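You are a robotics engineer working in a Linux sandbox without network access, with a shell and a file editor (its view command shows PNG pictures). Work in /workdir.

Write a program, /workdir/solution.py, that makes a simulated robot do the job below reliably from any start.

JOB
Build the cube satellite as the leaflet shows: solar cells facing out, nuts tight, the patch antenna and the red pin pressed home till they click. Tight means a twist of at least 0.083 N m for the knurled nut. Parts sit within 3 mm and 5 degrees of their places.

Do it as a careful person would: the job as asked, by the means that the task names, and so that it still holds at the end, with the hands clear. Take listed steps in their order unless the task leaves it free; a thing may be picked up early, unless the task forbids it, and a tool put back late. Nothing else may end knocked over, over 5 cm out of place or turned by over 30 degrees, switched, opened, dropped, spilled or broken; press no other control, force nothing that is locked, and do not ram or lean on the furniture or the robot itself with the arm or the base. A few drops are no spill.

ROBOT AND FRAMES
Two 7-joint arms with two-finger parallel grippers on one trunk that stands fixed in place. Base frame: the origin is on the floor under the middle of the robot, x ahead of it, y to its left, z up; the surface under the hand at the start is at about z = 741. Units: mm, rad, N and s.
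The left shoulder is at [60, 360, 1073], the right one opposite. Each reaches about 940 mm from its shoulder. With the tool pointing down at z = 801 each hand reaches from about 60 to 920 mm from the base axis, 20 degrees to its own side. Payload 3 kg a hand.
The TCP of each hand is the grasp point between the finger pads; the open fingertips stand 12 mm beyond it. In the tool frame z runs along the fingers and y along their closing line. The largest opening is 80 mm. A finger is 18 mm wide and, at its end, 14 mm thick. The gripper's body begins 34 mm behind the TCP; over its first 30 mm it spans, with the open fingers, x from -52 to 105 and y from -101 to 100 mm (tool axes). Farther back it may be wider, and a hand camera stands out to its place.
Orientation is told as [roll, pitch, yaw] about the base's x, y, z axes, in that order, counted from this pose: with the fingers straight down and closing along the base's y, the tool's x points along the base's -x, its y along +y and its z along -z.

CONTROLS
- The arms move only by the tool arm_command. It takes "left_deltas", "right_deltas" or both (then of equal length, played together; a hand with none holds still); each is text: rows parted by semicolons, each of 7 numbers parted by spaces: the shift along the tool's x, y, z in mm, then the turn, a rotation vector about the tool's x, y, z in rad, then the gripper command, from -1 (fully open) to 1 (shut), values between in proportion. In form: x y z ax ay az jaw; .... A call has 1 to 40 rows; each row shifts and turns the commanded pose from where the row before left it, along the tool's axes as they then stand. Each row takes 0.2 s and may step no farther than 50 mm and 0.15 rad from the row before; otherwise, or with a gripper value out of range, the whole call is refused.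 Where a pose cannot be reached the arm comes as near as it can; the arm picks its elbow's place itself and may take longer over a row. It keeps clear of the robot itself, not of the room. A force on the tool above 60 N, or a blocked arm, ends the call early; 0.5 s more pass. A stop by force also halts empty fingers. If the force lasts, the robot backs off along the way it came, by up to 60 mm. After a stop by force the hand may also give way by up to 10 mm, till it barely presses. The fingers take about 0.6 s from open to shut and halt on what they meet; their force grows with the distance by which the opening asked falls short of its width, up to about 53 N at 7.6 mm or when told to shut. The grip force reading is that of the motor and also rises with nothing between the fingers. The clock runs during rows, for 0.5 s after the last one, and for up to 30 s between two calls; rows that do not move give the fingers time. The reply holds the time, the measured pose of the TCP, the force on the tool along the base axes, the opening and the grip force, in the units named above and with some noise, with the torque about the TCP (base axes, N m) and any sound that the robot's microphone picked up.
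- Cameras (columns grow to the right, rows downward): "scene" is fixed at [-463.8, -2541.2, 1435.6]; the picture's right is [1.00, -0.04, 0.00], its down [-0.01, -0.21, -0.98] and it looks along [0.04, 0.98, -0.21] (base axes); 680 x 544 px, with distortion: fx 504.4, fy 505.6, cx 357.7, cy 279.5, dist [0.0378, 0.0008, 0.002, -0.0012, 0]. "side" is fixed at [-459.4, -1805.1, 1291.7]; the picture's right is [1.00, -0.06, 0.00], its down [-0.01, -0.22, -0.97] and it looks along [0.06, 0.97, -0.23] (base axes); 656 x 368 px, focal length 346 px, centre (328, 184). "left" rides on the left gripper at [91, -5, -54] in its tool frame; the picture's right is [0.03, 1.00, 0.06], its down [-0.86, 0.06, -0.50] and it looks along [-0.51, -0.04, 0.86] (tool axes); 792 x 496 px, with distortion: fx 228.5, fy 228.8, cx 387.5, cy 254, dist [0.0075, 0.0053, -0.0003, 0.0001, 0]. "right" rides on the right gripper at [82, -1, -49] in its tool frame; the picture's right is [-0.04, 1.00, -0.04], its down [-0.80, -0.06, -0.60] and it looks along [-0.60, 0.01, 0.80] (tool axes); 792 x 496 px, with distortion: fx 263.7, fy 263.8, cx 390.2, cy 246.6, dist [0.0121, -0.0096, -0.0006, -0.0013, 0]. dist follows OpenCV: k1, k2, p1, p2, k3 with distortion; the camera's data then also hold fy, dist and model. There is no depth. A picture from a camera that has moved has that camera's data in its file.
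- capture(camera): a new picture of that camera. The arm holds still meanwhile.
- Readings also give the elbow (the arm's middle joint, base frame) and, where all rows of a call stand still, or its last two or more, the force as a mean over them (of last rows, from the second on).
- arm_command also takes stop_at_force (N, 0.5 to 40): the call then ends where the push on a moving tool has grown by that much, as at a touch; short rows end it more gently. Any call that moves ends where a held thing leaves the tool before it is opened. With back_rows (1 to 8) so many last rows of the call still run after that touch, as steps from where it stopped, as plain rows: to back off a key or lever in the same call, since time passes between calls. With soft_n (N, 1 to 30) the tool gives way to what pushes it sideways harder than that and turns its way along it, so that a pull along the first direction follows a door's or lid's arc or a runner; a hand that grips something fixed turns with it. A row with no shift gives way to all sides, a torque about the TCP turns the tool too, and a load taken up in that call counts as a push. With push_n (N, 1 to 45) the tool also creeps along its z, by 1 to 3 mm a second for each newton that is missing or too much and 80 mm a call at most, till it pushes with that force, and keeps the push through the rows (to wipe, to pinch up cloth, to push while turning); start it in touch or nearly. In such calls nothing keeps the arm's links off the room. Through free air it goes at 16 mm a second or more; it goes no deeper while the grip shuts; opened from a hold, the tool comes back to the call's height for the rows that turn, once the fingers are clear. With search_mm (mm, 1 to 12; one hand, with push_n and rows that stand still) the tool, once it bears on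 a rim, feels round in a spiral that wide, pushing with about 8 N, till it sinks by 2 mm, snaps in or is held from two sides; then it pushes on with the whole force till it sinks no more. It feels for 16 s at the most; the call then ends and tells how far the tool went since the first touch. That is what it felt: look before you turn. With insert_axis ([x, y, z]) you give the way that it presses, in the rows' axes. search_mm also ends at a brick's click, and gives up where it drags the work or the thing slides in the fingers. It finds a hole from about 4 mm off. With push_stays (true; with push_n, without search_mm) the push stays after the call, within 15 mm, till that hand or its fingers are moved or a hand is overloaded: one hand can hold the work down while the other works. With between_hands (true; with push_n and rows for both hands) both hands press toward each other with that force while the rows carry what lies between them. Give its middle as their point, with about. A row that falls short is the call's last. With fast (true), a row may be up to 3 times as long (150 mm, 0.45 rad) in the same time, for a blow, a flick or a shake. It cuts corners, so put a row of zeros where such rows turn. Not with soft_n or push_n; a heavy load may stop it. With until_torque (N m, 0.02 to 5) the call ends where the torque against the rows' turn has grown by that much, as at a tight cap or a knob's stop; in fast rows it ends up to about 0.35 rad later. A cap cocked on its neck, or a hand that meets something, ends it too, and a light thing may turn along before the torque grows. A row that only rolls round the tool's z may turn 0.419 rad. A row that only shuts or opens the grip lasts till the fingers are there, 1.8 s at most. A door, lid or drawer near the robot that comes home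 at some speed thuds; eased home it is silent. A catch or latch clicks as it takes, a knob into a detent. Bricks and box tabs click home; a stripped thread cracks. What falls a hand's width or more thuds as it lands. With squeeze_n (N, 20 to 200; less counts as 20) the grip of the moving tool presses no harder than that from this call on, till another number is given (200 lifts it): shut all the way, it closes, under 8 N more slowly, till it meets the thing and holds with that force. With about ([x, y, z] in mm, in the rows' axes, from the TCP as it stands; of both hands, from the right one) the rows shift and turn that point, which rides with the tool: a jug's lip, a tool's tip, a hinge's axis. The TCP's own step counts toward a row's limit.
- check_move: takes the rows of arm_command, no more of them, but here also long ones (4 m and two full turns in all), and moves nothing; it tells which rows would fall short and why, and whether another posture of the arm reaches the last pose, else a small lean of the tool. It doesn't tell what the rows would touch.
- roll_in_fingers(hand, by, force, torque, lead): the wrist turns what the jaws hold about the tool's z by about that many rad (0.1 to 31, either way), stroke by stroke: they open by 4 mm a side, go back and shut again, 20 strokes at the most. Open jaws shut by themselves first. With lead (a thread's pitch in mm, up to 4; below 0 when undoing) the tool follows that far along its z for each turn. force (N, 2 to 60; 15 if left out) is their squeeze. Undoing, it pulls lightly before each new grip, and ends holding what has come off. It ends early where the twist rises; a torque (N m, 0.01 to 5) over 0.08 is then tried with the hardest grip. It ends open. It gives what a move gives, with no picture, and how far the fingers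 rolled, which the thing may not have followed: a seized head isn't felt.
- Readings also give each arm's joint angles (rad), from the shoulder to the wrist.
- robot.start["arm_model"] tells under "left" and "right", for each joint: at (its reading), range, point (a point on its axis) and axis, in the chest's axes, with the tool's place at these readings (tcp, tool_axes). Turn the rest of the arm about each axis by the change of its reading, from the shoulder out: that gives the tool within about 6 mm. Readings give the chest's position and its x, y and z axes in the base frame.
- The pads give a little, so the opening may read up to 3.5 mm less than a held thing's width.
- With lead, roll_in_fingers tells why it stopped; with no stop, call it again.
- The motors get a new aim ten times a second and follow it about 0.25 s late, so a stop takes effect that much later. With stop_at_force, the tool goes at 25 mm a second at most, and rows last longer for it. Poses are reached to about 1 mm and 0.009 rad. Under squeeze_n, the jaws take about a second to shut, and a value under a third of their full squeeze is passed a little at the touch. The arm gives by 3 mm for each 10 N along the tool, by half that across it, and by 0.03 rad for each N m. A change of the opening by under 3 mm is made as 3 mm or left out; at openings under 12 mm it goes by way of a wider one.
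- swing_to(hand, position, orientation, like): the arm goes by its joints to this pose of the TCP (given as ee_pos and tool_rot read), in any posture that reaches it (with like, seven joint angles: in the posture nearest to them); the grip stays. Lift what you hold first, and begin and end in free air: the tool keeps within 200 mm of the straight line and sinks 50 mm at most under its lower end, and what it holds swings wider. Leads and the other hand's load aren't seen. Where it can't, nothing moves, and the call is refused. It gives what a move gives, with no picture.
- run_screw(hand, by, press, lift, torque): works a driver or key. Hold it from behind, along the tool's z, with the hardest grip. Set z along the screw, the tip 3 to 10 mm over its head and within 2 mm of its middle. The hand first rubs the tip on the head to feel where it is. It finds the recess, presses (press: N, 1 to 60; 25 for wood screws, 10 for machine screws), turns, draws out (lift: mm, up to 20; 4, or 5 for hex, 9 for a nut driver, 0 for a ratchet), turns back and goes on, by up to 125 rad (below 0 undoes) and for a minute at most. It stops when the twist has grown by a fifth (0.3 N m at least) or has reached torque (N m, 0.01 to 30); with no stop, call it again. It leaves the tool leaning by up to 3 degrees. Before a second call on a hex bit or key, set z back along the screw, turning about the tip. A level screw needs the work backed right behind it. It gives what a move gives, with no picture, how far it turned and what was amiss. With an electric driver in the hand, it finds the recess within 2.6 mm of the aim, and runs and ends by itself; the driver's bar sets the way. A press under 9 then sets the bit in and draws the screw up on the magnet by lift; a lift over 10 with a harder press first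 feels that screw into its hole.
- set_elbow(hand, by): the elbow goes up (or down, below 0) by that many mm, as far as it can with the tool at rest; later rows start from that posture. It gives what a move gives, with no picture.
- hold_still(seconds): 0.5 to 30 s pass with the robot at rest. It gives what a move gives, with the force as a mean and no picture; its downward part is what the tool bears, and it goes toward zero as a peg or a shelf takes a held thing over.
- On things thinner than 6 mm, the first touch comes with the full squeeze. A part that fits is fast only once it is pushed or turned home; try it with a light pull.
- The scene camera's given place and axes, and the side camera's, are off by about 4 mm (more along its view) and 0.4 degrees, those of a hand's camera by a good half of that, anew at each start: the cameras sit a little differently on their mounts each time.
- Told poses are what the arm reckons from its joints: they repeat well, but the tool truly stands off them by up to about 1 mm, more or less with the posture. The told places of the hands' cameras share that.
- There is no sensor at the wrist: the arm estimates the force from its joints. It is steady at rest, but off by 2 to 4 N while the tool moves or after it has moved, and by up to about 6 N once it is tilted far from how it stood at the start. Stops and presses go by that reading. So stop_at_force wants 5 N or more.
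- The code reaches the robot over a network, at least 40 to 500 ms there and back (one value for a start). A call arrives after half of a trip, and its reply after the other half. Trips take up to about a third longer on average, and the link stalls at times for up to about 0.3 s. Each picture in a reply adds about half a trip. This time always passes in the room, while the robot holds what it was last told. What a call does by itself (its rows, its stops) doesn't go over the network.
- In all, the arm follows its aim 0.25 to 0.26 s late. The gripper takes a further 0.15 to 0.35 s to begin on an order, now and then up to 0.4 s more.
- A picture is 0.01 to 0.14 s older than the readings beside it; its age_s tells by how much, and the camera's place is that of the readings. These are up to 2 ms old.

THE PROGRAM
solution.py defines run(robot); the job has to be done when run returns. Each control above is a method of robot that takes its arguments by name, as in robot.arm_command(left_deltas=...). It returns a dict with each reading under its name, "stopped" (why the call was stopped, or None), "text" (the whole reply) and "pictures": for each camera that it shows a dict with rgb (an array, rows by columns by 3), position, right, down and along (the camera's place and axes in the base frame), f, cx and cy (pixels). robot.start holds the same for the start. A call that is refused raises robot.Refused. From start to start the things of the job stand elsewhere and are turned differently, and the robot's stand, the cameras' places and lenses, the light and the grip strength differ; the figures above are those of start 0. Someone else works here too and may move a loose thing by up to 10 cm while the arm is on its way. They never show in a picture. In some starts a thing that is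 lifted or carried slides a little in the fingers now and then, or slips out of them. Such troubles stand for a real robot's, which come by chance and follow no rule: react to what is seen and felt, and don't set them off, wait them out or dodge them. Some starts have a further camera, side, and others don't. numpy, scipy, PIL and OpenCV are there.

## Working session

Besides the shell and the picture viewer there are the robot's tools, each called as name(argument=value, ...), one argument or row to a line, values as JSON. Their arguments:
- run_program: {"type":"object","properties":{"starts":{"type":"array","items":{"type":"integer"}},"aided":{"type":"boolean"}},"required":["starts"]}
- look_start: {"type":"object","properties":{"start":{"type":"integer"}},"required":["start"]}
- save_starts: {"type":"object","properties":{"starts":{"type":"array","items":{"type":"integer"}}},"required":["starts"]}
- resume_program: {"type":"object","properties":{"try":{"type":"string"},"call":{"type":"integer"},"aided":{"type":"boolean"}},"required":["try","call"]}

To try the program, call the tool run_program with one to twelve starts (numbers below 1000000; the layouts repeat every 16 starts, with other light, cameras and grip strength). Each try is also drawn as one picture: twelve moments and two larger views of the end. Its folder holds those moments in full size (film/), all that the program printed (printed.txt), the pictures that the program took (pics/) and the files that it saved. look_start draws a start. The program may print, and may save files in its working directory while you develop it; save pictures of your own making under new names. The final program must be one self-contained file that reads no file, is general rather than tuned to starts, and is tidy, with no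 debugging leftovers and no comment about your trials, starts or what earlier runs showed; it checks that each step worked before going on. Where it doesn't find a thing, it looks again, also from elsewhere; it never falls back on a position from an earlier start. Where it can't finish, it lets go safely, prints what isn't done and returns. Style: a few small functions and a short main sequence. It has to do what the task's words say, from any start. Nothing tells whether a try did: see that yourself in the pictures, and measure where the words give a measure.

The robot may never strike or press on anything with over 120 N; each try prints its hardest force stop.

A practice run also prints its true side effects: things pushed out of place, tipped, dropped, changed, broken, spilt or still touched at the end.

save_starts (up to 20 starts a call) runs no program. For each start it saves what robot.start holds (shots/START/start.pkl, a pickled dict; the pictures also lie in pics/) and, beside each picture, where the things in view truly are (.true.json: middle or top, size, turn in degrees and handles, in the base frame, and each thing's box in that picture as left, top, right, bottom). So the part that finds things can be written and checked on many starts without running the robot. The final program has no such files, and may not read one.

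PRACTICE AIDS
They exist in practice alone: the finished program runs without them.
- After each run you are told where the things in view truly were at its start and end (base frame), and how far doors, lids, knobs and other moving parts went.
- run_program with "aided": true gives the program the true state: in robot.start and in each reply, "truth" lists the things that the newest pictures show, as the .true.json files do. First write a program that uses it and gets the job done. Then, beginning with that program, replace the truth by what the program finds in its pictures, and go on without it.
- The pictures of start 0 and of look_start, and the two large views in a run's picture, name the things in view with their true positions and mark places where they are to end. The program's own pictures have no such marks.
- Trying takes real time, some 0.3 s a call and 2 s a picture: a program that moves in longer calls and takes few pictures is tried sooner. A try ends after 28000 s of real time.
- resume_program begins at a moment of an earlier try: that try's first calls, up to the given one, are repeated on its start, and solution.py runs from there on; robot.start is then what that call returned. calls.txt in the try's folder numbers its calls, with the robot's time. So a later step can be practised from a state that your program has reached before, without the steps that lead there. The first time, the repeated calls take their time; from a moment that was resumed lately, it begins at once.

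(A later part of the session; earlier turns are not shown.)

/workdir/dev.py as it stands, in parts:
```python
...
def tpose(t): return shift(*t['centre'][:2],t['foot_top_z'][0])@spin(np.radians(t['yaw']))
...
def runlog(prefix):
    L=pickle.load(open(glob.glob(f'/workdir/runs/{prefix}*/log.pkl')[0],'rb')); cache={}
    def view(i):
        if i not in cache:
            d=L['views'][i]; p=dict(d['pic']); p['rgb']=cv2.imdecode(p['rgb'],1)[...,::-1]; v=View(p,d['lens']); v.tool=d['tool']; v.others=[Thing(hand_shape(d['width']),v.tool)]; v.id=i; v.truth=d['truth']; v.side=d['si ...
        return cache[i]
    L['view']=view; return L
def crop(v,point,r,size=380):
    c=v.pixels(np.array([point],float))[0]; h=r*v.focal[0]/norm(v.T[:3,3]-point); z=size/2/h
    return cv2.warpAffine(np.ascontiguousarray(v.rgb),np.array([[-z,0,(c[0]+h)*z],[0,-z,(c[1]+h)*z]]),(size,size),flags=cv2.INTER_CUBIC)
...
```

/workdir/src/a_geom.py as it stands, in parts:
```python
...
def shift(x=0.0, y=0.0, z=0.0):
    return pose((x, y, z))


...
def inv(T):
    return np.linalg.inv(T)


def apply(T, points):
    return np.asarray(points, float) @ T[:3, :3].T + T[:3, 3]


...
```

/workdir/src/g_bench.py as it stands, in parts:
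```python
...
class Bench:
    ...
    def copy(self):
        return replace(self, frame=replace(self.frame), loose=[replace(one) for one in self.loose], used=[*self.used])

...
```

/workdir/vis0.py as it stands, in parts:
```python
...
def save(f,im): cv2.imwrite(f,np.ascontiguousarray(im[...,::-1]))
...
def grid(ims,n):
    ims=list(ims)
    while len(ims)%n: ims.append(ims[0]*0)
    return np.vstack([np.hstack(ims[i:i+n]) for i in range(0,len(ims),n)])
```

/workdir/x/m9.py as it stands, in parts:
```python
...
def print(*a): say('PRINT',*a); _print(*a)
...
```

run_program(
  starts=[32,33,34,35],
  aided=true,
)

```text
start 32: the program ran to its end; ended at 322 s after 98 calls; force stops 0; side effects: cube panel0 is still touched; picture: runs/025_start32/film.png
truly, at the start (base frame, mm): satellite frame middle [645.0, -115.0, 804.0], turned 92.0 degrees; battery board middle [829.0, 164.0, 759.0], turned -17.0 degrees; spacer bar middle [718.0, -255.0, 759.0], turned -68.0 degrees; spacer bar middle [726.0, -282.0, 759.0], turned -68.0 degrees; computer board middle [681.0, 295.0, 759.0], turned 168.0 degrees; spacer bar middle [732.0, -332.0, 759.0], turned 94.0 degrees; spacer bar middle [703.0, -382.0, 759.0], turned 117.0 degrees; radio board middle [675.0, 128.0, 753.0], turned 116.0 degrees; antenna deck middle [812.0, 284.0, 769.0], turned 80.0 degrees; solar panel middle [818.0, -104.0, 792.0], turned -99.0 degrees; solar panel middle [852.0, -110.0, 792.0], turned -99.0 degrees; solar panel middle [886.0, -115.0, 792.0], turned -99.0 degrees; solar panel middle [919.0, -121.0, 792.0], turned -99.0 degrees; knurled nut middle [654.0, -253.0, 754.0], turned -36.0 degrees; knurled nut middle [642.0, -310.0, 754.0], turned 131.0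 degrees; knurled nut middle [663.0, -342.0, 754.0], turned -165.0 degrees
truly, at the end (base frame, mm): satellite frame middle [721.0, -581.0, 804.0], turned 92.0 degrees; battery board middle [829.0, 164.0, 759.0], turned -17.0 degrees; spacer bar middle [718.0, -255.0, 759.0], turned -68.0 degrees; spacer bar middle [726.0, -282.0, 759.0], turned -68.0 degrees; computer board middle [681.0, 295.0, 759.0], turned 168.0 degrees; spacer bar middle [732.0, -332.0, 759.0], turned 94.0 degrees; spacer bar middle [703.0, -382.0, 759.0], turned 117.0 degrees; radio board middle [675.0, 128.0, 753.0], turned 116.0 degrees; antenna deck middle [812.0, 284.0, 769.0], turned 80.0 degrees; solar panel middle [819.0, -103.0, 792.0], turned -99.0 degrees; solar panel middle [852.0, -110.0, 792.0], turned -99.0 degrees; solar panel middle [886.0, -115.0, 792.0], turned -99.0 degrees; solar panel middle [919.0, -121.0, 792.0], turned -99.0 degrees; knurled nut middle [654.0, -253.0, 754.0], turned -36.0 degrees; knurled nut middle [642.0, -310.0, 754.0], turned 131.0 degrees; knurled nut middle [663.0, -342.0, 754.0], turned -165.0 degrees
Looking again, as the arm did not get to its goal
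Looking again, as the arm did not get to its goal
Looking again, as the arm did not get to its goal
~~~~~~~^^^^^^
  File "solution.py", line 1230, in take
    arm.settle(shift(z=25) @ part.T @ grip.tool)
    ~~~~~~~~~~^^^^^^^^^^^^^^^^^^^^^^^^^^^^^^^^^^
  File "solution.py", line 616, in settle
    raise Trouble("the arm did not get to its goal")
<run_path>.Trouble: the arm did not get to its goal

start 33: the program ran to its end; ended at 311 s after 98 calls; force stops 0; side effects: cube panel0 is still touched; picture: runs/025_start33/film.png
truly, at the start (base frame, mm): satellite frame middle [641.0, 29.0, 812.0], turned -172.0 degrees; battery board middle [814.0, 366.0, 768.0], turned 49.0 degrees; spacer bar middle [734.0, -138.0, 767.0], turned -72.0 degrees; spacer bar middle [743.0, -183.0, 767.0], turned -98.0 degrees; computer board middle [777.0, 506.0, 768.0], turned -169.0 degrees; spacer bar middle [782.0, -231.0, 767.0], turned 111.0 degrees; spacer bar middle [769.0, -269.0, 767.0], turned 128.0 degrees; radio board middle [700.0, 311.0, 761.0], turned -114.0 degrees; antenna deck middle [670.0, 446.0, 777.0], turned -69.0 degrees; solar panel middle [798.0, 31.0, 800.0], turned -86.0 degrees; solar panel middle [832.0, 33.0, 800.0], turned -86.0 degrees; solar panel middle [866.0, 35.0, 800.0], turned -86.0 degrees; solar panel middle [901.0, 37.0, 800.0], turned -86.0 degrees; knurled nut middle [680.0, -147.0, 761.0], turned -99.0 degrees; knurled nut middle [670.0, -204.0, 761.0], turned -104.0 degrees; knurled nut middle [704.0, -237.0, 761.0], turned 151.0 degrees
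truly, at the end (base frame, mm): satellite frame middle [769.0, -430.0, 812.0], turned -173.0 degrees; battery board middle [814.0, 366.0, 768.0], turned 49.0 degrees; spacer bar middle [734.0, -138.0, 767.0], turned -72.0 degrees; spacer bar middle [743.0, -183.0, 767.0], turned -98.0 degrees; computer board middle [777.0, 506.0, 768.0], turned -169.0 degrees; spacer bar middle [787.0, -244.0, 758.0], turned 99.0 degrees; spacer bar middle [772.0, -276.0, 767.0], turned 129.0 degrees; radio board middle [700.0, 311.0, 761.0], turned -114.0 degrees; antenna deck middle [670.0, 446.0, 777.0], turned -69.0 degrees; solar panel middle [799.0, 28.0, 800.0], turned -86.0 degrees; solar panel middle [834.0, 33.0, 800.0], turned -86.0 degrees; solar panel middle [868.0, 35.0, 800.0], turned -86.0 degrees; solar panel middle [902.0, 37.0, 800.0], turned -86.0 degrees; knurled nut middle [680.0, -147.0, 761.0], turned -99.0 degrees; knurled nut middle [670.0, -204.0, 761.0], turned -104.0 degrees; knurled nut middle [704.0, -237.0, 761.0], turned 151.0 degrees
Looking again, as the arm did not get to its goal
Looking again, as the arm did not get to its goal
Looking again, as the arm did not get to its goal
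~~~~~~~^^^^^^
  File "solution.py", line 1230, in take
    arm.settle(shift(z=25) @ part.T @ grip.tool)
    ~~~~~~~~~~^^^^^^^^^^^^^^^^^^^^^^^^^^^^^^^^^^
  File "solution.py", line 616, in settle
    raise Trouble("the arm did not get to its goal")
<run_path>.Trouble: the arm did not get to its goal

start 34: the program ran to its end; ended at 120 s after 42 calls; force stops 0; side effects: none; picture: runs/025_start34/film.png
truly, at the start (base frame, mm): satellite frame middle [837.0, 9.0, 797.0], turned -30.0 degrees; battery board middle [873.0, 294.0, 754.0], turned -13.0 degrees; spacer bar middle [809.0, -275.0, 753.0], turned 68.0 degrees; spacer bar middle [810.0, -304.0, 753.0], turned -116.0 degrees; computer board middle [857.0, 419.0, 754.0], turned -151.0 degrees; spacer bar middle [815.0, -338.0, 753.0], turned -109.0 degrees; spacer bar middle [800.0, -401.0, 753.0], turned -147.0 degrees; radio board middle [770.0, 246.0, 747.0], turned 104.0 degrees; antenna deck middle [741.0, 400.0, 763.0], turned 93.0 degrees; solar panel middle [707.0, -152.0, 785.0], turned -100.0 degrees; solar panel middle [740.0, -158.0, 785.0], turned -100.0 degrees; solar panel middle [773.0, -164.0, 785.0], turned -100.0 degrees; solar panel middle [806.0, -169.0, 785.0], turned -100.0 degrees; knurled nut middle [749.0, -239.0, 748.0], turned 167.0 degrees; knurled nut middle [711.0, -315.0, 748.0], turned -73.0 degrees; knurled nut middle [736.0, -338.0, 748.0], turned 24.0 degrees
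truly, at the end (base frame, mm): satellite frame middle [640.0, -10.0, 797.0], turned 0.0 degrees; battery board middle [873.0, 294.0, 754.0], turned -13.0 degrees; spacer bar middle [809.0, -275.0, 753.0], turned 68.0 degrees; spacer bar middle [810.0, -304.0, 753.0], turned -116.0 degrees; computer board middle [857.0, 419.0, 754.0], turned -151.0 degrees; spacer bar middle [815.0, -338.0, 753.0], turned -109.0 degrees; spacer bar middle [800.0, -401.0, 753.0], turned -147.0 degrees; radio board middle [770.0, 246.0, 747.0], turned 104.0 degrees; antenna deck middle [741.0, 400.0, 763.0], turned 93.0 degrees; solar panel middle [707.0, -152.0, 785.0], turned -100.0 degrees; solar panel middle [740.0, -158.0, 785.0], turned -100.0 degrees; solar panel middle [773.0, -164.0, 785.0], turned -100.0 degrees; solar panel middle [806.0, -169.0, 785.0], turned -100.0 degrees; knurled nut middle [749.0, -239.0, 748.0], turned 167.0 degrees; knurled nut middle [711.0, -315.0, 748.0], turned -73.0 degrees; knurled nut middle [736.0, -338.0, 748.0], turned 24.0 degrees
^^^^^^^^^^^^^^^^^^^^^^^^^^^^^^^^^^^^^^^^^^^^^^^^^^^^^^^^^^^^^^^^^^^^^^^^^^^^^^^^^^^^^^^^^^^^^^^^^^^^^^^^^^^^^^^^^^^^^^^^^^^^^^^^^^^^^^^^^^^^^^^^^^^^^^^^^^^^^^^^^^^^^^^^^^^^^^^^^^^^^^^^^^^^^^^^^^^^^^^
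_pickle.PicklingError: Can't pickle <class '<run_path>.Grip'>: import of module '<run_path>' failed

start 35: the program ran to its end; ended at 110 s after 42 calls; force stops 0; side effects: none; picture: runs/025_start35/film.png
truly, at the start (base frame, mm): satellite frame middle [782.0, 80.0, 809.0], turned -107.0 degrees; battery board middle [788.0, -414.0, 765.0], turned -172.0 degrees; spacer bar middle [792.0, 275.0, 765.0], turned 147.0 degrees; spacer bar middle [755.0, 303.0, 765.0], turned -180.0 degrees; computer board middle [789.0, -287.0, 765.0], turned 130.0 degrees; spacer bar middle [713.0, 297.0, 765.0], turned -21.0 degrees; spacer bar middle [659.0, 287.0, 765.0], turned -180.0 degrees; radio board middle [646.0, -399.0, 759.0], turned -42.0 degrees; antenna deck middle [668.0, -274.0, 775.0], turned -93.0 degrees; solar panel middle [732.0, -65.0, 797.0], turned -101.0 degrees; solar panel middle [765.0, -72.0, 797.0], turned -101.0 degrees; solar panel middle [798.0, -79.0, 797.0], turned -101.0 degrees; solar panel middle [831.0, -85.0, 797.0], turned -101.0 degrees; knurled nut middle [800.0, 349.0, 760.0], turned 58.0 degrees; knurled nut middle [753.0, 365.0, 760.0], turned -104.0 degrees; knurled nut middle [700.0, 354.0, 760.0], turned -12.0 degrees
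truly, at the end (base frame, mm): satellite frame middle [719.0, 120.0, 809.0], turned -106.0 degrees; battery board middle [788.0, -414.0, 765.0], turned -172.0 degrees; spacer bar middle [792.0, 275.0, 765.0], turned 147.0 degrees; spacer bar middle [755.0, 303.0, 765.0], turned -180.0 degrees; computer board middle [789.0, -287.0, 765.0], turned 130.0 degrees; spacer bar middle [713.0, 297.0, 765.0], turned -21.0 degrees; spacer bar middle [659.0, 287.0, 765.0], turned -180.0 degrees; radio board middle [646.0, -399.0, 759.0], turned -42.0 degrees; antenna deck middle [668.0, -274.0, 775.0], turned -93.0 degrees; solar panel middle [732.0, -65.0, 797.0], turned -101.0 degrees; solar panel middle [765.0, -72.0, 797.0], turned -101.0 degrees; solar panel middle [798.0, -79.0, 797.0], turned -101.0 degrees; solar panel middle [831.0, -85.0, 797.0], turned -101.0 degrees; knurled nut middle [800.0, 349.0, 760.0], turned 58.0 degrees; knurled nut middle [753.0, 365.0, 760.0], turned -104.0 degrees; knurled nut middle [700.0, 354.0, 760.0], turned -12.0 degrees
06, in persist
    return action(*arguments)
  File "solution.py", line 1264, in arrange
    self.relocate(grip)
    ~~~~~~~~~~~~~^^^^^^
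  File "solution.py", line 1249, in relocate
    arm, part = grip.arm, grip.part
                ^^^^^^^^
AttributeError: 'NoneType' object has no attribute 'arm'
```

```bash
cd /workdir && for n in 32 33 35; do echo "== $n"; sed -n '/^table/,$p' runs/025_start$n/log.txt | tr -s ' ' | cut -c1-250 | head -36; done
```

```text
== 32
table 741.7047328597558 size 127.21361176473557 [array([ 0.18, -0.29, -2.56]), array([-0.04, 1.78, 1.08])] [('rack', np.float64(0.77)), ('ante', np.float64(0.66)), ('radi', np.float64(0.72)), ('batt', np.float64(0.69)), ('comp', np.float64(0.68)), ('
=== STATE survey call 31 t 69.5 50.4 real 100
#32 l arm_ [ 418.6 480. 1080.3] F [1.5 0.2 0. ] Tz -0.13 w 80.1 0.1 
#33 r arm_ [ 669.2 -114.8 905.2] F [0.8 0.1 1.8] Tz -0.03 w 80.1 0.1 
#34 view 16 right
 fit 4 best_of frame [16] sup 0.80 at [ 645.09 -115.15 741.72] 91.4 moved [0.01 0.77 0.02] [ 0. 0. -0.04]
 fit 5 best_of frame [16] sup 0.80 at [ 645.09 -115.15 741.72] 91.4 moved [0.01 0.77 0.01] [ 0. 0. -0.04]
#35 r arm_ [ 668.7 -114.7 885.7] F [1.5 0. 1. ] Tz 0.03 w 75.9 0.0 
#36 r arm_ {'stop_at_force': 10} [ 668.8 -114.8 860.9] F [0.5 0.2 2.1] Tz 0.06 w 75.9 0.1 
#37 r arm_ {'squeeze_n': 200} [ 668.7 -114.9 861.1] F [ 0.2 -0.7 1.6] Tz 0.1 w 67.9 66.8 
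#38 r arm_ [ 744.6 -580.8 903.6] F [ 0.8 1.5 -2.1] Tz 0.0 w 67.9 65.8 
#39 r arm_ {'stop_at_force': 12} [ 745.5 -580.3 864. ] F [1.7 0.9 3.1] Tz 0.03 w 67.9 66.0 
#40 r arm_ [ 744.7 -580.3 863.1] F [0.1 0.3 1.2] Tz 0.03 w 76.6 0.1 
#41 r arm_ [ 744.7 -580. 911.2] F [0.4 0. 0.4] Tz 0.0 w 76.6 0.1 
#42 r arm_ [ 744.7 -580.1 911.1] F [0.4 0. 0.2] Tz 0.01 w 79.8 0.1 
#43 view 17 right
 fit 6 best_of frame [17] sup 0.79 at [ 721.14 -580.86 741.77] 91.4 moved [-0.89 -1.12 0.06] [ 0. 0. -0.05]
 fit 7 best_of frame [17] sup 0.79 at [ 721.15 -580.88 741.75] 91.4 moved [-0.91 -1.13 0.05] [ 0. 0. -0.05]
#44 r arm_ [777. -98.5 810.5] F [ 0.4 -0.1 0.7] Tz 0.0 w 46.9 0.1 
#45 view 18 right
 fit 8 best_of rack [18] sup 0.84 at [ 848.38 -109.84 741.97] -99.3 moved [ 0.11 -0.93 0.13] [-0. -0. -0.34]
 fit 9 best_of rack [18] sup 0.82 at [ 848.33 -109.79 741.97] -99.3 moved [ 0.07 -0.98 0.14] [-0. -0. -0.3]
#46 r arm_ [777.4 -98. 792.6] F [-0.1 -0.9 6.1] Tz -0.03 w 24.8 0.2 
#47 r arm_ [776.7 -97.5 792.1] F [ 0.4 -1.2 11.9] Tz 0.04 w 24.8 0.1 
#48 r arm_ [776.2 -97.3 791.9] F [ 0.3 -0.1 13.5] Tz 0.12 w 24.8 0.0 
#49 r arm_ [776.8 -97.6 792.1] F [ 0.6 0.3 15. ] Tz 0.02 w 24.8 0.0 
PRINT Looking again, as the arm did not get to its goal
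#50 r arm_ [ 423.3 -479.9 1080.5] F [ 0.7 -0.1 0.5] Tz -0.01 w 24.8 0.0 
#51 l arm_ [692.6 397. 984.9] F [ 0.5 -1.4 1.7] Tz -0.05 w 80.1 0.0 
#52 view 19 left
#53 l arm_ [ 685.3 117.6 1004.4] F [-0.2 -1.6 0.5] Tz -0.1 w 80.1 0.0 
#54 view 20 left
#55 l arm_ [ 419.5 479.8 1079.8] F [1.2 0. 0.5] Tz 0.08 w 80.1 0.0 
#56 r arm_ [ 732.1 -312.6 995.3] F [0.7 0. 0.8] Tz 0.02 w 24.8 0.0 
#57 view 21 right
#58 r arm_ [ 702. -46.7 1015.6] F [ 0.8 -1.2 0.5] Tz 0.0 w 24.8 0.1 
== 33
table 750.067972457639 size 127.73294808664001 [array([-1.1 , 1.57, -3.53]), array([ 2.88, -0.61, 3.33])] [('rack', np.float64(0.78)), ('ante', np.float64(0.77)), ('radi', np.float64(0.78)), ('batt', np.float64(0.72)), ('comp', np.float64(0.64)), ('p
=== STATE survey call 31 t 61.0 45.4 real 92
#32 l arm_ [ 420.2 479.7 1081.2] F [-0.2 -0.1 -0.9] Tz -0.01 w 80.1 0.0 
#33 r arm_ [638.3 52.2 913.6] F [ 0.5 -0.1 1.2] Tz 0.1 w 80.1 0.0 
#34 view 16 right
 fit 4 best_of frame [16] sup 0.71 at [641.13 29.3 750.13] -172.2 moved [-0.09 -0.03 0.06] [ 0. -0. 0.12]
 fit 5 best_of frame [16] sup 0.71 at [641.13 29.3 750.13] -172.2 moved [-0.09 -0.03 0.06] [ 0. -0. 0.12]
#35 r arm_ [638. 52.9 894.4] F [ 1.1 -0.1 1.8] Tz -0.01 w 77.0 0.2 
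#36 r arm_ {'stop_at_force': 10} [638.2 52.7 868.8] F [0. 2. 2.] Tz 0.16 w 77.0 0.0 
#37 r arm_ {'squeeze_n': 200} [638.1 52.7 868.9] F [-0.7 0.9 2. ] Tz 0.12 w 68.2 35.9 
#38 r arm_ [ 766.8 -405.8 910.5] F [ 0.6 1. -1.7] Tz -0.12 w 68.2 35.9 
#39 r arm_ {'stop_at_force': 12} [ 767.2 -406.2 871.1] F [1.6 0.7 5.8] Tz 0.07 w 68.2 36.4 
#40 r arm_ [ 767. -406.2 870.9] F [1.1 0.1 2. ] Tz -0.01 w 77.2 0.1 
#41 r arm_ [ 766.6 -405.9 918.1] F [0. 0.1 1.4] Tz -0.04 w 77.2 0.1 
#42 r arm_ [ 766.5 -405.9 918.1] F [0.4 0.1 1.2] Tz -0.05 w 80.1 0.2 
#43 view 17 right
 fit 6 best_of frame [17] sup 0.76 at [ 769.79 -430.42 750.18] -172.8 moved [0.27 0.39 0.12] [ 0. -0. -0.44]
 fit 7 best_of frame [17] sup 0.76 at [ 769.79 -430.43 750.18] -172.8 moved [0.27 0.4 0.11] [ 0. -0. -0.44]
#44 r arm_ [ 419.3 -478.9 1079.6] F [-0.5 0.4 0.4] Tz -0.04 w 80.1 0.1 
#45 l arm_ [756.8 31.7 814.1] F [-0.7 -0.1 0. ] Tz -0.01 w 46.9 0.0 
#46 view 18 left
 fit 8 best_of rack [18] sup 0.61 at [828.42 33. 749.9 ] -86.3 moved [ 0.57 -0.66 0. ] [-0. -0. 0.03]
 fit 9 best_of rack [18] sup 0.62 at [828.37 33.01 749.9 ] -86.3 moved [ 0.56 -0.71 0.01] [-0. -0. 0.04]
#47 l arm_ [755.8 28.2 800.4] F [-0.5 1.2 4.5] Tz -0.02 w 25.0 0.1 
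#48 l arm_ [755.6 27.8 800.2] F [0.4 1. 8.6] Tz -0.03 w 25.0 0.1 
#49 l arm_ [755.2 27.8 800. ] F [ 0.6 -0.1 10.6] Tz 0.0 w 25.0 0.1 
#50 l arm_ [755.7 27.8 799.9] F [ 0.2 -0.3 13.3] Tz -0.03 w 25.0 0.1 
PRINT Looking again, as the arm did not get to its goal
#51 l arm_ [707. 404.1 987.7] F [-2.2 -1.2 -0.5] Tz 0.05 w 25.0 0.0 
#52 view 19 left
#53 l arm_ [ 699.8 123.6 1013.6] F [-1.7 -0.9 -0.7] Tz -0.02 w 25.0 0.1 
#54 view 20 left
#55 l arm_ [ 419.9 480.4 1079.7] F [-0.8 -0.8 0.6] Tz 0.01 w 25.0 0.0 
#56 r arm_ [ 689.6 -297. 981.4] F [-0.6 1. -1.1] Tz 0.08 w 80.1 0.1 
#57 view 21 right
#58 r arm_ [ 683. -16.3 1001.3] F [1.5 0.9 0.1] Tz -0.01 w 80.1 0.0 
== 35
table 747.6637816021853 size 124.75120734604097 [array([0.8 , 1.39, 0.96]), array([-0.46, 1.13, -3.84])] [('rack', np.float64(0.65)), ('ante', np.float64(0.83)), ('radi', np.float64(0.83)), ('batt', np.float64(0.73)), ('comp', np.float64(0.78)), ('pa
=== STATE survey call 31 t 59.8 44.7 real 93
#32 l arm_ [760.3 87. 908.4] F [1.4 0.3 1. ] Tz 0.15 w 80.0 0.1 
#33 view 16 left
 fit 4 best_of frame [16] sup 0.83 at [782.18 79.94 747.75] -106.7 moved [-0.02 0.13 0.09] [-0. 0. -0.04]
 fit 5 best_of frame [16] sup 0.83 at [782.18 79.94 747.75] -106.7 moved [-0.02 0.13 0.09] [-0. 0. -0.04]
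#34 l arm_ [760.5 86.6 889.7] F [1.7 0.8 1.3] Tz 0.07 w 74.9 0.1 
#35 l arm_ {'stop_at_force': 10} [760.6 86.4 864.2] F [ 1.5 -0.6 2.6] Tz 0.19 w 74.9 0.0 
#36 l arm_ {'squeeze_n': 200} [760.6 86.5 864.4] F [2. 0.5 2.3] Tz 0.24 w 66.9 31.5 
#37 l arm_ [698.6 126.1 875.9] F [ 2.1 0.4 -7.8] Tz 0.1 w 66.9 32.4 
#38 l arm_ {'stop_at_force': 12} [698.5 126.3 866.6] F [ 0.2 0.8 -1.4] Tz 0.21 w 66.9 32.1 
#39 l arm_ [698.6 126.3 866.1] F [0.7 0.7 0.7] Tz 0.29 w 74.9 0.1 
#40 l arm_ [698.6 125.9 914.1] F [1.2 0.4 0.2] Tz 0.06 w 74.9 0.0 
#41 l arm_ [698.7 125.9 914.1] F [1.2 0.4 0.1] Tz 0.07 w 79.7 0.1 
#42 view 17 left
 fit 6 best_of frame [17] sup 0.83 at [718.54 120.13 747.53] -106.6 moved [ 0.29 -1.43 -0.14] [-0. 0. 0.08]
 fit 7 best_of frame [17] sup 0.84 at [718.49 120.15 747.52] -106.6 moved [ 0.29 -1.49 -0.14] [0. 0. 0.09]
Traceback (most recent call last):
 File "solution.py", line 1455, in run
 try: main(begin(robot))
 ~~~~^^^^^^^^^^^^^^
 File "solution.py", line 1469, in main
 b.persist(b.arrange); keep(b,'arranged')
 ~~~~~~~~~^^^^^^^^^^^
 File "solution.py", line 1206, in persist
 return action(*arguments)
 File "solution.py", line 1264, in arrange
 self.relocate(grip)
 ~~~~~~~~~~~~~^^^^^^
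 File "solution.py", line 1249, in relocate
 arm, part = grip.arm, grip.part
 ^^^^^^^^
AttributeError: 'NoneType' object has no attribute 'arm'

PRINT 06, in persist
 return action(*arguments)
```

View /workdir/runs/025_start33/film.png

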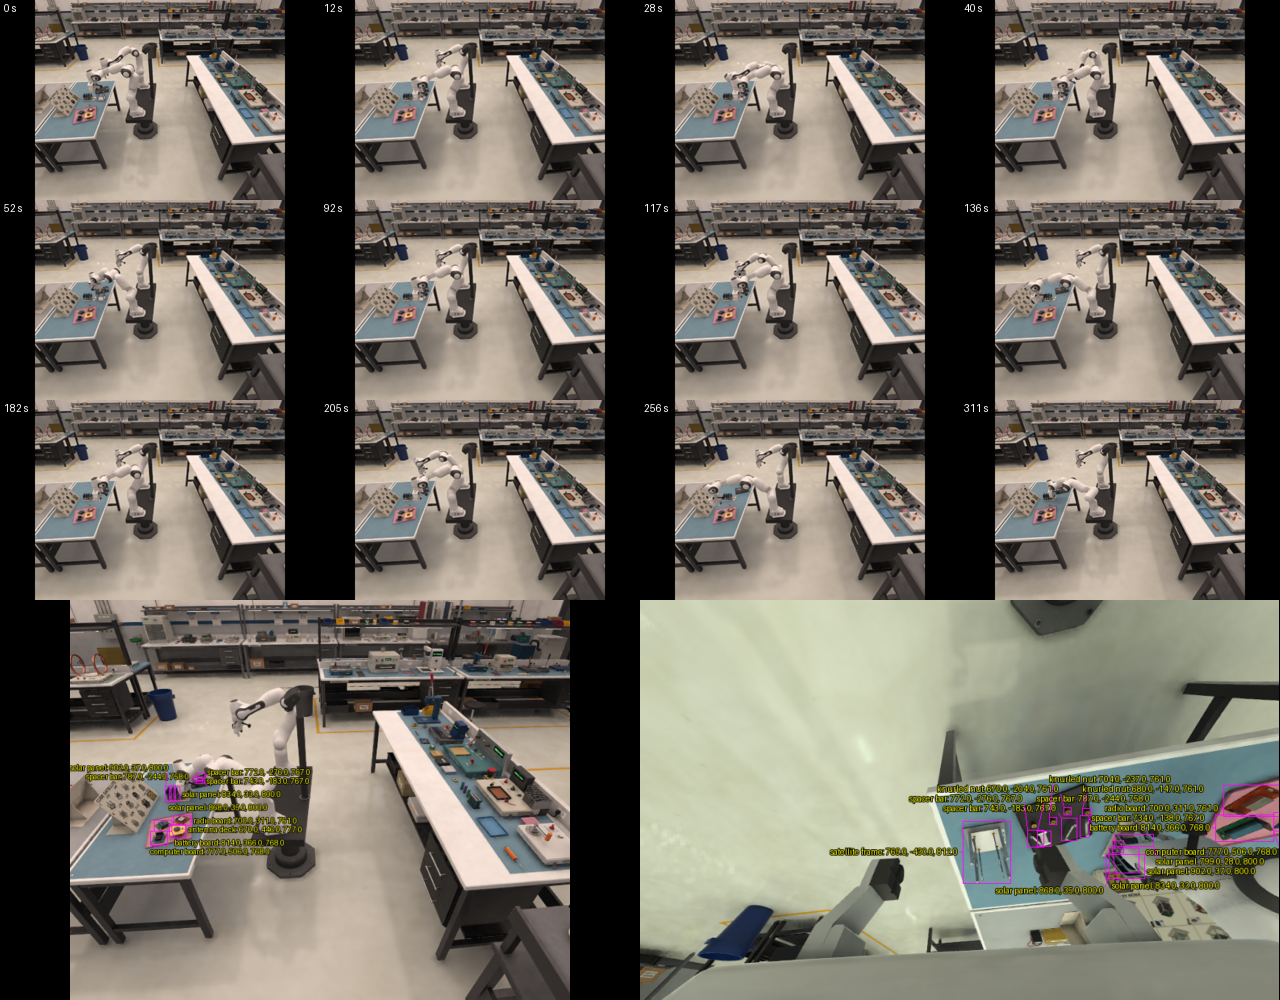

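```bash
cd /workdir && export OMP_NUM_THREADS=1 && cat > w1.py <<'EOF'
from dev import *
for r in ('025_start32','025_start33'):
    L=runlog(r)
    for i,d in enumerate(L['views']):
        if i<15: continue
        tr=d['truth'] or []
        sp=[(t['centre'],t['tilt']) for t in tr if 'spacer' in t['name']][2:]
        p=[t for t in tr if 'solar' in t['name']]
        if r.endswith('33'): print(i,d['call'],d['side'],sp)
        if d['tool'][2,3]<830:
            T=d['tool'].copy(); P=tpose(p[0]); top=apply(P,[[-43,0,92],[0,0,92],[43,0,92]])
            print('  tool z',T[:3,2],'x',T[:3,0],T[:3,3])
            for dz in(-14,-18): print(dz,apply(inv(shift(z=dz)@T),top).round(0).tolist())
EOF
python3 w1.py; grep -A1 -B4 PRINT runs/025_start33/log.txt | grep -v fit | tr -s ' ' | cut -c1-100 | head -24
```

```text
  tool z [-0.002  0.002 -1.   ] x [-0.988  0.155  0.003] [776.823 -98.543 810.863]
-14 [[-41.0, 44.0, -41.0], [-41.0, 1.0, -41.0], [-41.0, -42.0, -41.0]]
-18 [[-41.0, 44.0, -45.0], [-41.0, 1.0, -45.0], [-41.0, -42.0, -45.0]]
  tool z [ 0.001 -0.003 -1.   ] x [-0.988  0.153 -0.001] [777.005 -99.223 809.501]
-14 [[-41.0, 44.0, -43.0], [-41.0, 1.0, -42.0], [-41.0, -42.0, -42.0]]
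-18 [[-41.0, 44.0, -47.0], [-41.0, 1.0, -46.0], [-41.0, -42.0, -46.0]]
  tool z [-0.002 -0.003 -1.   ] x [-0.987  0.16   0.002] [776.879 -98.113 810.612]
-14 [[-40.0, 42.0, -42.0], [-41.0, -1.0, -41.0], [-41.0, -44.0, -41.0]]
-18 [[-40.0, 42.0, -46.0], [-41.0, -1.0, -45.0], [-41.0, -44.0, -45.0]]
  tool z [-0.001 -0.001 -1.   ] x [-0.988  0.155  0.   ] [777.415 -98.302 809.555]
-14 [[-42.0, 43.0, -43.0], [-42.0, -0.0, -42.0], [-42.0, -43.0, -42.0]]
-18 [[-42.0, 43.0, -47.0], [-42.0, -0.0, -46.0], [-42.0, -43.0, -46.0]]
15 31 left [([782.0, -231.0, 767.0], 0), ([769.0, -269.0, 767.0], 0)]
16 34 right [([782.0, -231.0, 767.0], 0), ([769.0, -269.0, 767.0], 0)]
17 43 right [([787.0, -244.0, 758.0], 90), ([772.0, -276.0, 767.0], 0)]
18 46 left [([787.0, -244.0, 758.0], 90), ([772.0, -276.0, 767.0], 0)]
  tool z [-0.002  0.004 -1.   ] x [-0.998 -0.062  0.001] [757.014  31.595 814.469]
-14 [[-40.0, 40.0, -45.0], [-41.0, -3.0, -46.0], [-41.0, -46.0, -46.0]]
-18 [[-40.0, 40.0, -49.0], [-41.0, -3.0, -50.0], [-41.0, -46.0, -50.0]]
19 52 left [([787.0, -244.0, 758.0], 90), ([772.0, -276.0, 767.0], 0)]
20 54 left [([787.0, -244.0, 758.0], 90), ([772.0, -276.0, 767.0], 0)]
21 57 right [([787.0, -244.0, 758.0], 90), ([772.0, -276.0, 767.0], 0)]
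22 59 right [([787.0, -244.0, 758.0], 90), ([772.0, -276.0, 767.0], 0)]
23 62 left [([787.0, -244.0, 758.0], 90), ([772.0, -276.0, 767.0], 0)]
  tool z [ 0.    -0.002 -1.   ] x [-0.998 -0.063 -0.   ] [755.811  28.405 818.919]
-14 [[-41.0, 42.0, -41.0], [-41.0, -1.0, -41.0], [-41.0, -44.0, -41.0]]
-18 [[-41.0, 42.0, -45.0], [-41.0, -1.0, -45.0], [-41.0, -44.0, -45.0]]
24 68 left [([787.0, -244.0, 758.0], 90), ([772.0, -276.0, 767.0], 0)]
25 70 left [([787.0, -244.0, 758.0], 90), ([772.0, -276.0, 767.0], 0)]
26 73 right [([787.0, -244.0, 758.0], 90), ([772.0, -276.0, 767.0], 0)]
27 75 right [([787.0, -244.0, 758.0], 90), ([772.0, -276.0, 767.0], 0)]
28 78 left [([787.0, -244.0, 758.0], 90), ([772.0, -276.0, 767.0], 0)]
  tool z [ 0.001 -0.002 -1.   ] x [-0.998 -0.07  -0.001] [755.901  28.277 817.954]
-14 [[-43.0, 41.0, -42.0], [-43.0, -2.0, -42.0], [-43.0, -45.0, -42.0]]
-18 [[-43.0, 41.0, -46.0], [-43.0, -2.0, -46.0], [-43.0, -45.0, -46.0]]
29 84 left [([787.0, -244.0, 758.0], 90), ([772.0, -276.0, 767.0], 0)]
30 86 left [([787.0, -244.0, 758.0], 90), ([772.0, -276.0, 767.0], 0)]
31 89 right [([787.0, -244.0, 758.0], 90), ([772.0, -276.0, 767.0], 0)]
32 91 right [([787.0, -244.0, 758.0], 90), ([772.0, -276.0, 767.0], 0)]
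33 94 left [([787.0, -244.0, 758.0], 90), ([772.0, -276.0, 767.0], 0)]
  tool z [-0.002 -0.001 -1.   ] x [-0.998 -0.061  0.002] [754.303  27.107 819.718]
-14 [[-45.0, 41.0, -40.0], [-46.0, -2.0, -40.0], [-46.0, -45.0, -40.0]]
-18 [[-45.0, 41.0, -44.0], [-46.0, -2.0, -44.0], [-46.0, -45.0, -44.0]]
#47 l arm_ [755.8 28.2 800.4] F [-0.5 1.2 4.5] Tz -0.02 w 25.0 0.1 
#48 l arm_ [755.6 27.8 800.2] F [0.4 1. 8.6] Tz -0.03 w 25.0 0.1 
#49 l arm_ [755.2 27.8 800. ] F [ 0.6 -0.1 10.6] Tz 0.0 w 25.0 0.1 
#50 l arm_ [755.7 27.8 799.9] F [ 0.2 -0.3 13.3] Tz -0.03 w 25.0 0.1 
PRINT Looking again, as the arm did not get to its goal
#51 l arm_ [707. 404.1 987.7] F [-2.2 -1.2 -0.5] Tz 0.05 w 25.0 0.0 
--
#63 l arm_ [754.9 28.1 800.3] F [-1.8 1.5 3.9] Tz 0.02 w 25.0 0.0 
#64 l arm_ [755.8 27.5 800.2] F [-1.3 1.5 7. ] Tz 0.0 w 25.0 0.1 
#65 l arm_ [754.6 27.9 800.1] F [-1.1 1.6 9.3] Tz -0.05 w 25.0 0.1 
#66 l arm_ [754.4 27.9 799.9] F [-0.8 -0.3 12.1] Tz -0.06 w 25.0 0.2 
PRINT Looking again, as the arm did not get to its goal
#67 l arm_ [705.8 304.7 987.7] F [-2.1 -1.4 -1.2] Tz -0.02 w 25.0 0.1 
--
#79 l arm_ [755.9 28.3 800.1] F [-0.2 0.2 5.1] Tz 0.09 w 25.0 0.0 
#80 l arm_ [756. 28.2 800. ] F [-0.4 0.8 7.9] Tz 0.13 w 25.0 0.1 
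#81 l arm_ [755.6 27.8 800. ] F [-0.2 1.1 10.6] Tz 0.08 w 25.0 0.1 
#82 l arm_ [755.2 27.5 799.9] F [-0.3 0.9 12.7] Tz 0.08 w 25.0 0.0 
PRINT Looking again, as the arm did not get to its goal
#83 l arm_ [707.2 463.1 988.9] F [-2.5 -1. -0.5] Tz 0.07 w 25.0 0.1 
--
 File "solution.py", line 616, in settle
 raise Trouble("the arm did not get to its goal")
<run_path>.Trouble: the arm did not get to its goal
```

```bash
cd /workdir && ls runs/020_start22 runs/021_start22 runs/022_start22 runs/023_start22; for r in 020 021 022 023; do echo $r; head -c 500 runs/${r}_start22/log.txt; done
```

```text
runs/020_start22:
calls.txt
film
film.png
log.pkl
log.txt
pics
printed.txt
solution.py
states.pkl

runs/021_start22:
calls.txt
film
film.png
p.pkl
pics
printed.txt
solution.py

runs/022_start22:
calls.txt
film
film.png
log.pkl
log.txt
pics
printed.txt
solution.py
states.pkl

runs/023_start22:
calls.txt
film
film.png
log.pkl
log.txt
pics
printed.txt
solution.py
states.pkl
020
#203 l arm_  [760.1 330.4 999.9] F [-0.8 -0.6  1.2] Tz 0.03 w 80.0 0.0 
#204 r arm_  [ 640.6 -230.6 1149.8] F [ 4.1  0.8 -0.7] Tz 0.22 w 79.8 0.0 
#205 view 0 right
[-0.545, 0.681, 0.78, 1.473, -0.494, 1.192, 0.305] [299.0, 436.9, 1282.1]
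#206 r arm_  [ 599.9 -299.3 1080.5] F [-0.4 -0.3  2. ] Tz 0.0 w 79.8 0.1 
#207 l arm_  [ 420.   479.2 1081. ] F [-0.6 -0.7  1.7] Tz 0.02 w 80.0 0.1 
#208 r arm_  [ 759.2 -330.1  999. ] F [1.2 0.4 0.7] Tz -0.12 w 79.8 0.1 
#209 l arm_  [ 641.3  231.2 1148.4] F [021
022
table 750.1018169985089 0.9259778741587824
TROUBLE there is no way to bring the red pin to a better place
#203 l arm_  [ 420.8  480.3 1079.8] F [-0.4 -0.8  0.5] Tz -0.02 w 80.0 0.0 
#204 r arm_  [ 678.4 -374.9  814. ] F [-1.4 -0.1  1.3] Tz -0.13 w 52.7 0.0 
#205 view 0 right
   fit 0 follow patch antenna [0] sup 0.81 at [ 677.83 -373.71  754.14] 74.8 moved [0.24 0.03 0.1 ] [ 0.   -0.   -0.66]
   fit 1 follow patch antenna [0] sup 0.81 at [ 677.83 -373.71  754.14] 74.8 moved [0.24 0.03 0.1 ] [ 0.023
#203 l arm_  [ 420.1  480.6 1079.9] F [-0.3 -0.8  0.7] Tz -0.03 w 80.0 0.0 
#204 r arm_  [ 727.8 -442.1  820.1] F [-1.2 -0.5  1.4] Tz -0.1 w 44.7 0.2 
#205 view 0 right
   fit 0 follow knurled nut [0] sup 0.73 at [ 727.74 -440.95  753.97] 0.0 moved [-0.17 -0.06 -0.  ] [0.   0.   0.01]
   fit 1 follow knurled nut [0] sup 0.73 at [ 727.74 -440.95  753.97] 0.0 moved [-0.17 -0.06 -0.  ] [0.   0.   0.01]
#206 r arm_  [ 728.2 -441.   801.3] F [-1.  -1.1  1.8] Tz -0.05 w 22.7 0.0 
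#207 r arm_ {'stop_athead: cannot open 'runs/021_start22/log.txt' for reading: No such file or directory
```

```bash
cd /workdir && export OMP_NUM_THREADS=1 && ls runs/021_start22/pics runs/020_start22/pics | head -30; cat > w2.py <<'EOF'
from dev import *
L=runlog('020')
ims=[]
for i in (0,1):
    v=L['view'](i); s=1 if i==0 else -1
    ims.append(crop(v,np.array([760,330*s,1080.]),200,600))
save('v/t.png',grid(ims,2))
EOF
python3 w2.py; ls runs/004_start0/*.pkl
```

```text
runs/020_start22/pics:
240_left.json
240_left.png
243_right.json
243_right.png
248_left.json
248_left.png

runs/021_start22/pics:
103_right.json
103_right.png
104_scene.json
104_scene.png
runs/004_start0/b0.pkl
runs/004_start0/b1.pkl
runs/004_start0/b2.pkl
runs/004_start0/b3.pkl
runs/004_start0/f0.pkl
runs/004_start0/f1.pkl
runs/004_start0/f2.pkl
runs/004_start0/f3.pkl
runs/004_start0/f4.pkl
runs/004_start0/f5.pkl
runs/004_start0/f6.pkl
runs/004_start0/f7.pkl
runs/004_start0/g0.pkl
runs/004_start0/g1.pkl
runs/004_start0/g2.pkl
runs/004_start0/g3.pkl
runs/004_start0/g4.pkl
runs/004_start0/s0.pkl
runs/004_start0/s1.pkl
runs/004_start0/s2.pkl
runs/004_start0/s3.pkl
```

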